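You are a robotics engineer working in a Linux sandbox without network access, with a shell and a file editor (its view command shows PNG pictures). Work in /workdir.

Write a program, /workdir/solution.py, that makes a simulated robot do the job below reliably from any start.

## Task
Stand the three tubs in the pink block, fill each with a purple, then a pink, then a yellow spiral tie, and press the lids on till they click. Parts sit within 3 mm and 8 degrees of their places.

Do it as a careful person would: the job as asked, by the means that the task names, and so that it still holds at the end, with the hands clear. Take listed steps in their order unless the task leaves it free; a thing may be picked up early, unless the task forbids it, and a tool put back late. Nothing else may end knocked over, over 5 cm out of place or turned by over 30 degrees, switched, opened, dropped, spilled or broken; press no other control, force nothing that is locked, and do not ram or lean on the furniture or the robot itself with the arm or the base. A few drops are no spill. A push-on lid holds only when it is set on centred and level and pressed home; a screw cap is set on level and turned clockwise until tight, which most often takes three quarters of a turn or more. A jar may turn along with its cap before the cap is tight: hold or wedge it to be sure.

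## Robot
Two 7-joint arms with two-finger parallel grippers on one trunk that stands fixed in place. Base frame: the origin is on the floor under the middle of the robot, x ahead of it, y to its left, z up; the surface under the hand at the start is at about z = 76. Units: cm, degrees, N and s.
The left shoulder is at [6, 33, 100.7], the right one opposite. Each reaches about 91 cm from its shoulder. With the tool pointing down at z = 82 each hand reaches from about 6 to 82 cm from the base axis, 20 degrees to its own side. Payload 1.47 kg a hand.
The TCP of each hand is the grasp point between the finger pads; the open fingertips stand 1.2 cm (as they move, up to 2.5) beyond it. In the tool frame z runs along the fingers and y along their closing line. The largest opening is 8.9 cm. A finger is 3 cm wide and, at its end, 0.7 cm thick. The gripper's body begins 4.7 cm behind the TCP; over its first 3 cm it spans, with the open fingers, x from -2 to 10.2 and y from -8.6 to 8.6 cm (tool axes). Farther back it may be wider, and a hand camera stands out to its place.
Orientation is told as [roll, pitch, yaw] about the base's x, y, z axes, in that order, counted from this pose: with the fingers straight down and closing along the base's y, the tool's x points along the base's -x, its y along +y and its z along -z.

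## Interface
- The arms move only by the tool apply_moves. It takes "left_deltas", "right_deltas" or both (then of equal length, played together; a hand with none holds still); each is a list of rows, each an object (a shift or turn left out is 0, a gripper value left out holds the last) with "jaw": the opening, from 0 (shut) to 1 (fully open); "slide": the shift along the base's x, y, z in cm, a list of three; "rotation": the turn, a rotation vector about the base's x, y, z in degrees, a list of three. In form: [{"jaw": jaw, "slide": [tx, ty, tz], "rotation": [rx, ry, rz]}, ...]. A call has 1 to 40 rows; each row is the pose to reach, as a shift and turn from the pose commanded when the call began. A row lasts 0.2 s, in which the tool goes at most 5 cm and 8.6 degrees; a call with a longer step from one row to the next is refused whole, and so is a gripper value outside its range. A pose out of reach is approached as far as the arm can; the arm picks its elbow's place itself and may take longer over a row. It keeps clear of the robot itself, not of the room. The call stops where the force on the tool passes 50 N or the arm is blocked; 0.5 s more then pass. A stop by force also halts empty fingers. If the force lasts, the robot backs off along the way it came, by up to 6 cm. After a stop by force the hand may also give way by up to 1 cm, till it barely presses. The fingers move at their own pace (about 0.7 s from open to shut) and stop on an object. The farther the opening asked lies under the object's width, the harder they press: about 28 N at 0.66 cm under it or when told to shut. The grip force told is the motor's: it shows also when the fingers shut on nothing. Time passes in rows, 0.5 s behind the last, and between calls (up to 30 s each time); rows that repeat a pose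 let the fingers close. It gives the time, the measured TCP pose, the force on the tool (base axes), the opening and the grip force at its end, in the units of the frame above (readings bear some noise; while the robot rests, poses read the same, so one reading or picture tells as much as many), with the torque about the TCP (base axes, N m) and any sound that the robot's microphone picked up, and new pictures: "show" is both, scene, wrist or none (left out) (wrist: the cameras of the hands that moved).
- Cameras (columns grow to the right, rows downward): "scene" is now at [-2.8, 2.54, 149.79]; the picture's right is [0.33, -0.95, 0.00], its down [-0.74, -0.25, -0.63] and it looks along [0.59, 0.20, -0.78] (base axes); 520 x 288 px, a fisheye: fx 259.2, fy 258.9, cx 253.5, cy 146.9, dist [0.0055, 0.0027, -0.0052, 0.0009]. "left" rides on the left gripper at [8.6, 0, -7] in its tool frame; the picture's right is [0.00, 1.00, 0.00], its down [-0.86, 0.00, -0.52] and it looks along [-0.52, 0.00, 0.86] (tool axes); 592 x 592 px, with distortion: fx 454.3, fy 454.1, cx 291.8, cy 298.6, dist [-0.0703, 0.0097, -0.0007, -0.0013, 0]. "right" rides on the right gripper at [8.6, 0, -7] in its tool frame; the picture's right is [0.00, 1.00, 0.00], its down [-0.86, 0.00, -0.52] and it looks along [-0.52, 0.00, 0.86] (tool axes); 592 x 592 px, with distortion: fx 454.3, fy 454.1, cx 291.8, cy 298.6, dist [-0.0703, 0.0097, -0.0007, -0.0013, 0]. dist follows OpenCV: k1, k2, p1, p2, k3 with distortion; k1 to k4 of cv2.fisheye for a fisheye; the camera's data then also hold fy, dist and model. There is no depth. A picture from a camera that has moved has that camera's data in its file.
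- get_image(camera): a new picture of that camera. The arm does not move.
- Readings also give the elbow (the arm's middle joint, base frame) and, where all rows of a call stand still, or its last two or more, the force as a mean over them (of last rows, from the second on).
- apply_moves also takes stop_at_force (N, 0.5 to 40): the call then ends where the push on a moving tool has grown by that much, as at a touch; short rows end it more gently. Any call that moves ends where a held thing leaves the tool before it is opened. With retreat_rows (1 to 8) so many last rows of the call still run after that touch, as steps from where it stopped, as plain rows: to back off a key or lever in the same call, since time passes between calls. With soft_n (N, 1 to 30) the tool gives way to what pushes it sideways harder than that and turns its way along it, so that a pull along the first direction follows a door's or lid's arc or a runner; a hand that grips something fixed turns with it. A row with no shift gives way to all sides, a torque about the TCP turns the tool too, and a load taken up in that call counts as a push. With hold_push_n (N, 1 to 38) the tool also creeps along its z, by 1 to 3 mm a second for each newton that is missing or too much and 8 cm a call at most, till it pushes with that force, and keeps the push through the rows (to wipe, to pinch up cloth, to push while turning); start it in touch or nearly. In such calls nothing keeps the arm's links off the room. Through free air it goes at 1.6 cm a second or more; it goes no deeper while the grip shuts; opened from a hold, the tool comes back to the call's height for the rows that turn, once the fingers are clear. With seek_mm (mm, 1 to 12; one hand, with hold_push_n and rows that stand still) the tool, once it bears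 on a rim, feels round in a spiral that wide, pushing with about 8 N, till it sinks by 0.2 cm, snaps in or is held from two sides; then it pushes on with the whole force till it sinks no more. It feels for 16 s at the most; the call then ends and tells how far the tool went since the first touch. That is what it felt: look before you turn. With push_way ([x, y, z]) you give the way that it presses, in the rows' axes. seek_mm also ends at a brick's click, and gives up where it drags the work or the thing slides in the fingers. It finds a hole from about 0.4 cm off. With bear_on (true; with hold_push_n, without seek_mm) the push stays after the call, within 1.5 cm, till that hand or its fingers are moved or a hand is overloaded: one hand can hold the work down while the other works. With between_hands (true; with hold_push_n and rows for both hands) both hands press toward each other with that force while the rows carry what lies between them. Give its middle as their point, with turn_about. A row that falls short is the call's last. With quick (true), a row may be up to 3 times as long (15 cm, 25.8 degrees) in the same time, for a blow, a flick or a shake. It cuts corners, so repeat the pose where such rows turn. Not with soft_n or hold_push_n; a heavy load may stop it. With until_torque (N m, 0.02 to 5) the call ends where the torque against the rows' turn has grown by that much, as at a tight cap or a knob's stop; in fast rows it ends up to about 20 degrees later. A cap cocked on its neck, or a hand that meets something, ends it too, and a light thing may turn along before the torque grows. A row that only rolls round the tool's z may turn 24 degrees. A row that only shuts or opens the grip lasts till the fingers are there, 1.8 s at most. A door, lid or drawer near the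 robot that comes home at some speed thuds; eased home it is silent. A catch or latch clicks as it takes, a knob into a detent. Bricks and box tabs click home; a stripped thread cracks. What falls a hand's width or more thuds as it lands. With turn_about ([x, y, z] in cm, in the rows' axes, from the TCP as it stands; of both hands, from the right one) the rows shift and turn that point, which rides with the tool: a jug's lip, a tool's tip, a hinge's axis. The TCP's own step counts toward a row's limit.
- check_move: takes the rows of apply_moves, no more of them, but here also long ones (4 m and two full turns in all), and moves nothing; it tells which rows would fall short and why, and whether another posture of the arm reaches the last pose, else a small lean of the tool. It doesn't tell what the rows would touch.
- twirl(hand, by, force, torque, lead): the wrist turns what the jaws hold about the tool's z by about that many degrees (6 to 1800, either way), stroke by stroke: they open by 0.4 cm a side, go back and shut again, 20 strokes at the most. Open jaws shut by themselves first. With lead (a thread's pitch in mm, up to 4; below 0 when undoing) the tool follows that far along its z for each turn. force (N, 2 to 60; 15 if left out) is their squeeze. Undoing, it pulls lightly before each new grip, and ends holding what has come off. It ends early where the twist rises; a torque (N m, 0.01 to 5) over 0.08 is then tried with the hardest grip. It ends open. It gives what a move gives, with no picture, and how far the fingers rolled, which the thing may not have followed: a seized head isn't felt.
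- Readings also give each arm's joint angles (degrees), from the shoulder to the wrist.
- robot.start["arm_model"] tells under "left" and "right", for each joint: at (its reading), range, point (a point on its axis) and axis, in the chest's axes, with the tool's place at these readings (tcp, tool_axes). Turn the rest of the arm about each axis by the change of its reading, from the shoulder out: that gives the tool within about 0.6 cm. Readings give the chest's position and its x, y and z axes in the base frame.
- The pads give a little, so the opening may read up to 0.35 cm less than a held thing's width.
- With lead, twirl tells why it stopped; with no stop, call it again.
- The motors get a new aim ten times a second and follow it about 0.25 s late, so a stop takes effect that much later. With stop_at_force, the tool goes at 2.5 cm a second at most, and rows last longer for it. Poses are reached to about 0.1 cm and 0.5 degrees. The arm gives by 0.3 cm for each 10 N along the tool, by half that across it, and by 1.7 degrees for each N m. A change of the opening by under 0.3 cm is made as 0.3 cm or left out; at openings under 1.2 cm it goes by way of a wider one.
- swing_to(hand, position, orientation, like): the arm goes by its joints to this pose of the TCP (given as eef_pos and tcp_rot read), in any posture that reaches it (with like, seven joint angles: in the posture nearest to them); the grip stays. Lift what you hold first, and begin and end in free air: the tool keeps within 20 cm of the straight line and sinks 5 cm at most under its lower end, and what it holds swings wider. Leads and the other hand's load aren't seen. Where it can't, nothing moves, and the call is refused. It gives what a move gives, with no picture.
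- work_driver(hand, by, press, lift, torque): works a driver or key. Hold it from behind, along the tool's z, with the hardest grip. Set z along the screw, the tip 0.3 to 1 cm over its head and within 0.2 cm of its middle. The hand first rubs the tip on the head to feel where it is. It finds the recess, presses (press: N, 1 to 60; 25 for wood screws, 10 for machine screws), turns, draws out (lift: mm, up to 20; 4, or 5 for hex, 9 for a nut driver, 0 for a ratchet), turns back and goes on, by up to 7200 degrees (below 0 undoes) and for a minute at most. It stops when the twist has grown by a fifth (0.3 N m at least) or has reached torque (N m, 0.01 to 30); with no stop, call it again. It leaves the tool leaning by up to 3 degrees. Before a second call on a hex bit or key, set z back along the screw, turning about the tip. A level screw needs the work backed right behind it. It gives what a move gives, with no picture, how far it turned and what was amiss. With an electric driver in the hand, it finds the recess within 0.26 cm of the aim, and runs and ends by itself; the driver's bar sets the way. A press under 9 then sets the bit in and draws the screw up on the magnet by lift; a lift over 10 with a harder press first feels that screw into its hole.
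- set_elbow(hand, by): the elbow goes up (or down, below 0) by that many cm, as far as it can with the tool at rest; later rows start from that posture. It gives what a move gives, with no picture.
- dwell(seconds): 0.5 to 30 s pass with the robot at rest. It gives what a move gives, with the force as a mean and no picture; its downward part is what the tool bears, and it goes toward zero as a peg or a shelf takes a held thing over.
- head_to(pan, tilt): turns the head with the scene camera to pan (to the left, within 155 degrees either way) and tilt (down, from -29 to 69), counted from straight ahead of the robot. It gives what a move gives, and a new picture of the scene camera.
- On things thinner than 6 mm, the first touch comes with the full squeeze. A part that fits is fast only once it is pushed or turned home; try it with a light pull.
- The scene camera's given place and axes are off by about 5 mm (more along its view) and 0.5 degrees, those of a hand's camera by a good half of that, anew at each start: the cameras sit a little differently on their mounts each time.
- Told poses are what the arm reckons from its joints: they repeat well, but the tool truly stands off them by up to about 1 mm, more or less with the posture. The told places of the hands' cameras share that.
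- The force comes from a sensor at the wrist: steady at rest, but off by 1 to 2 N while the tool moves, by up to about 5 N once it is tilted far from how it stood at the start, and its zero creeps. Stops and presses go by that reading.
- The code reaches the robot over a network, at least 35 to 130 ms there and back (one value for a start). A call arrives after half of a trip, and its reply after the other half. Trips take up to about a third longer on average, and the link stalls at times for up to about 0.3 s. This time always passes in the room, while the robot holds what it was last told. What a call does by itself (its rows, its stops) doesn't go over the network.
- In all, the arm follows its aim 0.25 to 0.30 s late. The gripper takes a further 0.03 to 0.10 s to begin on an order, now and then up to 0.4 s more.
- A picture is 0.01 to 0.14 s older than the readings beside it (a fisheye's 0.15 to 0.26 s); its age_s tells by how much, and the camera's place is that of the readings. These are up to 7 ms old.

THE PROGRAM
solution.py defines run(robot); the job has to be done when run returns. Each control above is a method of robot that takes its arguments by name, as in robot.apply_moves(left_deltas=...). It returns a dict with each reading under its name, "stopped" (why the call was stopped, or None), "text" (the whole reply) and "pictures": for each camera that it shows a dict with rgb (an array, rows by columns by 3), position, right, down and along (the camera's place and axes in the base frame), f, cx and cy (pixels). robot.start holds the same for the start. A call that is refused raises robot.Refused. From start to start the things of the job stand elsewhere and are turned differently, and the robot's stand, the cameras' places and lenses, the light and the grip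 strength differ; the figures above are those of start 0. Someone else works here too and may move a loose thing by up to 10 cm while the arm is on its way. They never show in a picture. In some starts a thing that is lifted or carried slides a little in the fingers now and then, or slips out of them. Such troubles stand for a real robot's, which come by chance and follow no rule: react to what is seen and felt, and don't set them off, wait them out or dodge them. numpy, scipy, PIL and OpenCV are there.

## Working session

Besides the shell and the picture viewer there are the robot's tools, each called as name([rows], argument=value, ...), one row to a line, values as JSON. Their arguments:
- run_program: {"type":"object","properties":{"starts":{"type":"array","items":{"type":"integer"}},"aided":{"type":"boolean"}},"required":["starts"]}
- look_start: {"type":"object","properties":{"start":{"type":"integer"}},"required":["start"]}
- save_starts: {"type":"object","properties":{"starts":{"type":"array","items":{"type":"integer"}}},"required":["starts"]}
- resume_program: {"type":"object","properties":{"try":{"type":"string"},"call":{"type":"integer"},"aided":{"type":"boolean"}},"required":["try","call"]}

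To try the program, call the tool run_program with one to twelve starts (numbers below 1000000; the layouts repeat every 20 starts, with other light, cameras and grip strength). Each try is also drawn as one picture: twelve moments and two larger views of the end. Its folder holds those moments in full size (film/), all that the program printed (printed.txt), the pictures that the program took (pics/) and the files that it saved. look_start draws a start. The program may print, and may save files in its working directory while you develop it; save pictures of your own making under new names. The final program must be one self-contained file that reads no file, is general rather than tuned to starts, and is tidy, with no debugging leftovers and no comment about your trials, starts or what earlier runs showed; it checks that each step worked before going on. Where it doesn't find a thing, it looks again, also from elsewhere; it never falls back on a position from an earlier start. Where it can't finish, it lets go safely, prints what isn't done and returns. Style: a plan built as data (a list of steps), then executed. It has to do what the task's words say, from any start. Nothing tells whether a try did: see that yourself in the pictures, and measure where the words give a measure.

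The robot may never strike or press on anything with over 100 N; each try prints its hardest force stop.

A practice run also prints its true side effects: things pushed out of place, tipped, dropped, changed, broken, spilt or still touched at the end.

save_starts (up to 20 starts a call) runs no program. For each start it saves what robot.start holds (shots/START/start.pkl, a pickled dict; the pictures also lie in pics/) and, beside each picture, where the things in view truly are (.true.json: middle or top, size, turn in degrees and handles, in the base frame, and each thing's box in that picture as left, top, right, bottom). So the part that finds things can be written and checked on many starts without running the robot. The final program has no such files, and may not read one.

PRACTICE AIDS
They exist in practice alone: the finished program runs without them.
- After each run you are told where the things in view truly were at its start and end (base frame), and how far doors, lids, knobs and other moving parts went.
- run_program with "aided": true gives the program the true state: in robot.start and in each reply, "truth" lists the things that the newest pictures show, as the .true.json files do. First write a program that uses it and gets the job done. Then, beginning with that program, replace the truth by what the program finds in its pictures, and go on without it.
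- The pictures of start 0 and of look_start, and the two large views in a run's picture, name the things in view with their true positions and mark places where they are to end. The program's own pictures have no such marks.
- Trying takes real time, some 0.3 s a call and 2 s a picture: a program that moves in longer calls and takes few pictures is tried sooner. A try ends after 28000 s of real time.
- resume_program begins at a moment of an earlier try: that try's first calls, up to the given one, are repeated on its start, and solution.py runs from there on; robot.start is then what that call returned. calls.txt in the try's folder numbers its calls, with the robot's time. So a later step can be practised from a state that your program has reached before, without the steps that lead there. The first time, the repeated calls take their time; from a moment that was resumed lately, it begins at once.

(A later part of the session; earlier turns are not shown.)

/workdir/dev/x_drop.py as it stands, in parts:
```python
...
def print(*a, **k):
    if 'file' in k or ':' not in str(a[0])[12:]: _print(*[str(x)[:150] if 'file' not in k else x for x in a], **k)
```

View /tmp/m.png

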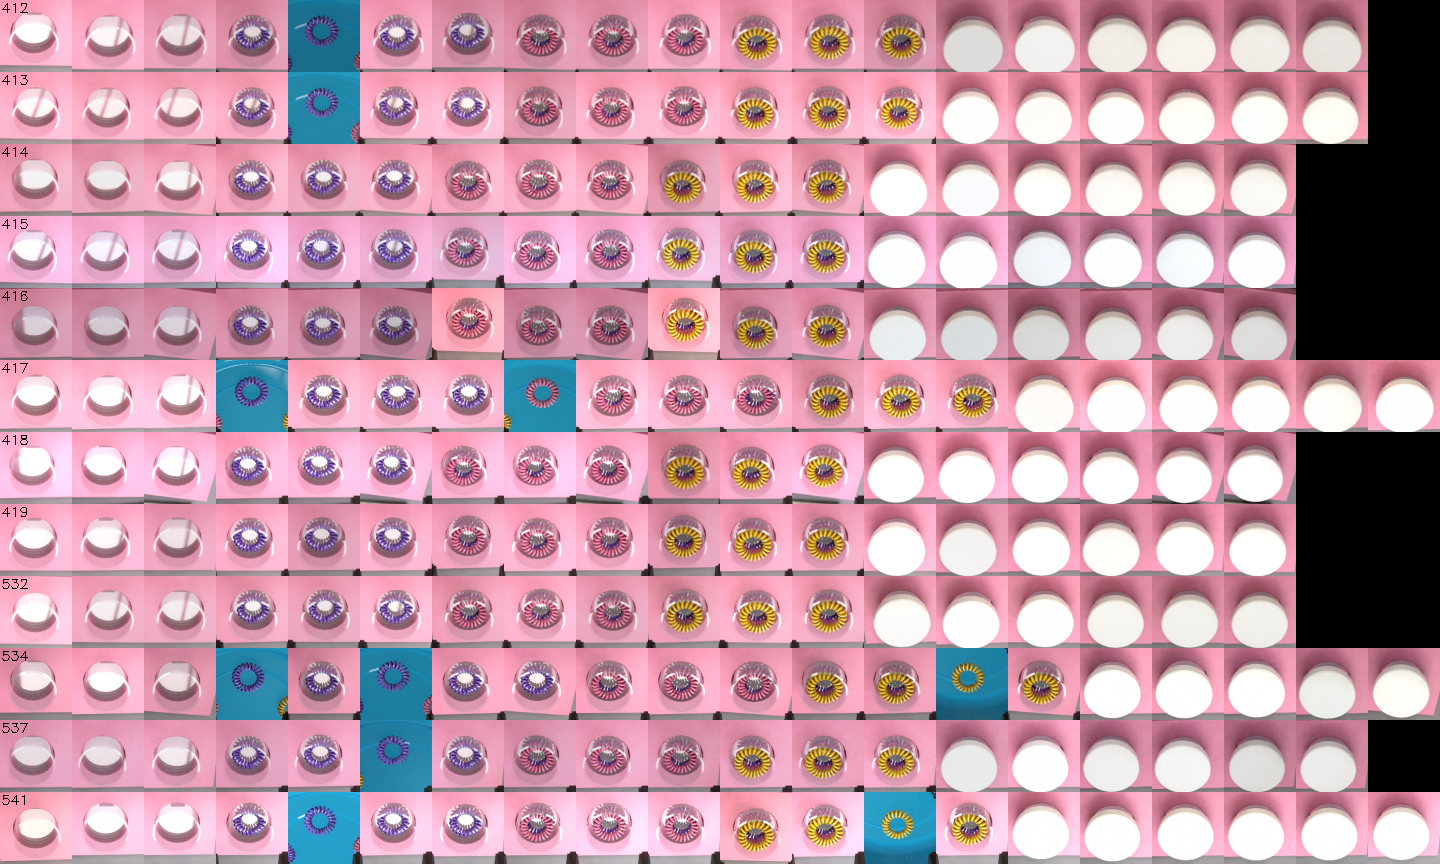

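View /tmp/ends.png

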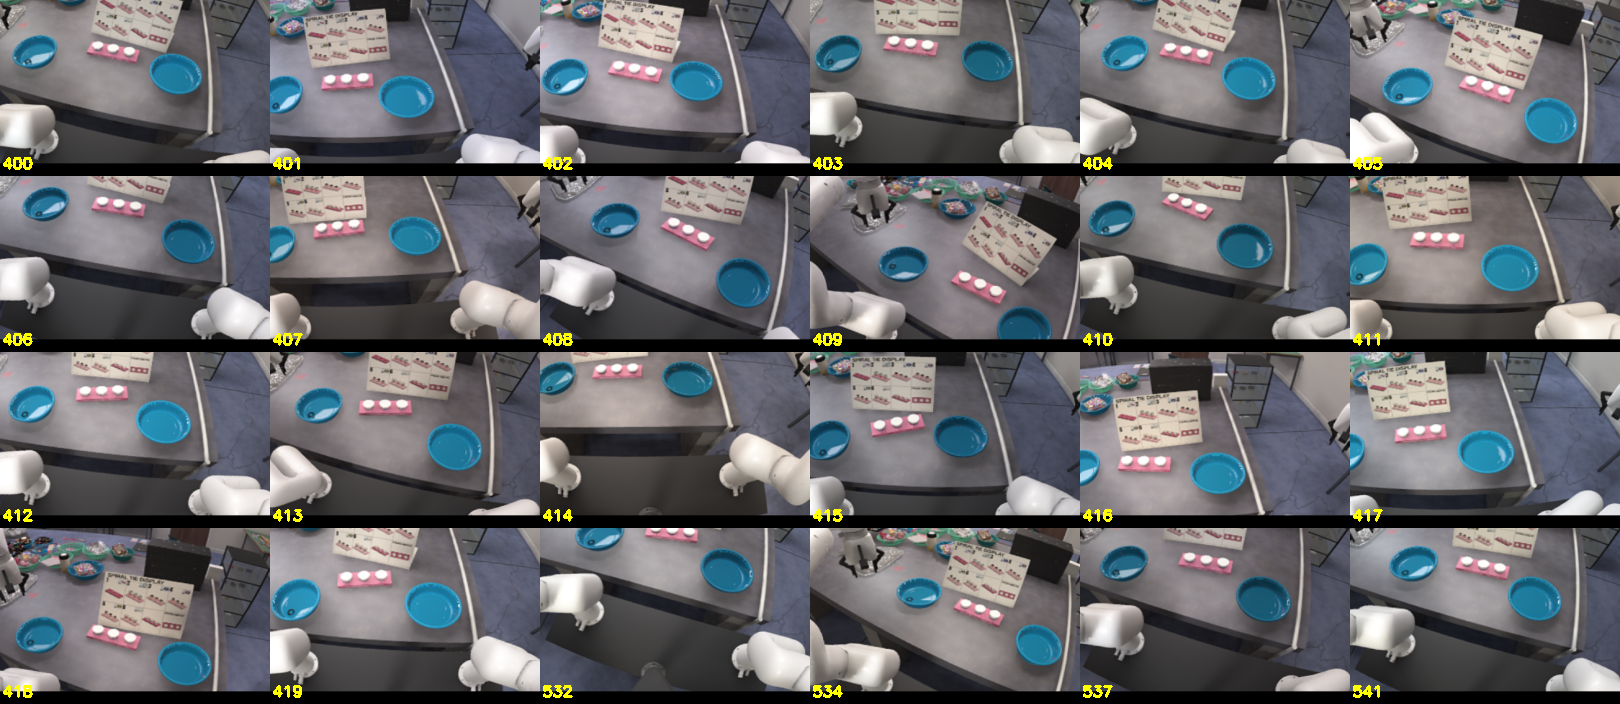

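```bash
cd /workdir; python3 - <<'E'
import numpy as np
D="""400 59.4 19.1 -92 59.7 26.9 59.5 19.1 59.2 11.2
401 55.7 14.1 -88 55.4 21.8 55.7 14.1 56.0 6.3
402 55.1 15.0 -98 56.1 22.7 55.1 15.1 54.0 7.3
403 52.6 17.2 -90 52.7 25.0 52.7 17.2 52.6 9.4
404 54.8 19.6 -91 55.1 27.5 54.8 19.7 54.5 11.8
405 51.0 15.0 -91 51.2 22.8 51.0 15.1 50.7 7.2
406 58.0 11.9 -91 58.1 19.7 57.9 11.9 57.9 4.0
407 58.1 17.9 -84 57.4 25.7 58.2 18.0 59.1 10.1
408 52.9 15.1 -99 54.3 22.8 53.0 15.2 51.6 7.4
409 48.9 13.4 -90 48.8 21.2 48.9 13.5 48.9 5.6
410 59.4 21.5 -106 61.6 28.9 59.4 21.5 57.3 14.1
411 53.1 12.3 -93 53.5 20.1 53.0 12.3 52.6 4.7
412 58.3 14.3 -80 57.0 21.9 58.2 14.3 59.5 6.8
413 53.4 18.8 -73 51.2 26.1 53.4 18.8 55.7 11.4
414 63.7 15.7 -91 63.9 23.5 63.7 15.7 63.7 7.9
415 51.9 13.9 -74 49.7 21.5 52.0 13.9 54.1 6.4
416 54.3 18.7 -91 54.5 26.6 54.4 18.6 54.1 10.9
417 55.8 18.3 -83 54.8 26.0 55.9 18.2 56.8 10.5
418 51.0 21.0 -90 51.2 28.7 51.1 21.1 51.1 13.1
419 51.5 13.8 -82 50.4 21.6 51.5 13.8 52.5 6.0
532 58.3 14.4 -80 57.0 22.0 58.3 14.4 59.7 6.6
534 63.7 15.7 -91 63.7 23.4 63.9 15.6 63.7 7.8
537 55.8 18.3 -83 55.0 26.0 55.8 18.3 56.9 10.5
541 55.7 14.1 -88 55.4 22.0 55.8 14.1 56.0 6.3"""
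e=[]
for l in D.split('\n'):
    v=np.array(l.split(),float); u=-np.array([np.cos(np.radians(v[3])),np.sin(np.radians(v[3]))])
    e+=list(np.linalg.norm(v[4:].reshape(3,2)-(v[1:3]+np.outer([7.8,0,-7.8],u)),axis=1))
print(len(e),'lids; off the socket middle, mm: mean %.1f max %.1f'%(10*np.mean(e),10*max(e)))
E
mkdir -p /tmp/alone && cp solution.py /tmp/alone && cd /tmp/alone && python3 -c "import solution; print('imports alone', callable(solution.run))"; grep -nE "truth|pickle|open\(|dev only|debug" /workdir/solution.py; echo checked
```

```text
72 lids; off the socket middle, mm: mean 1.0 max 2.4
imports alone True
checked
```

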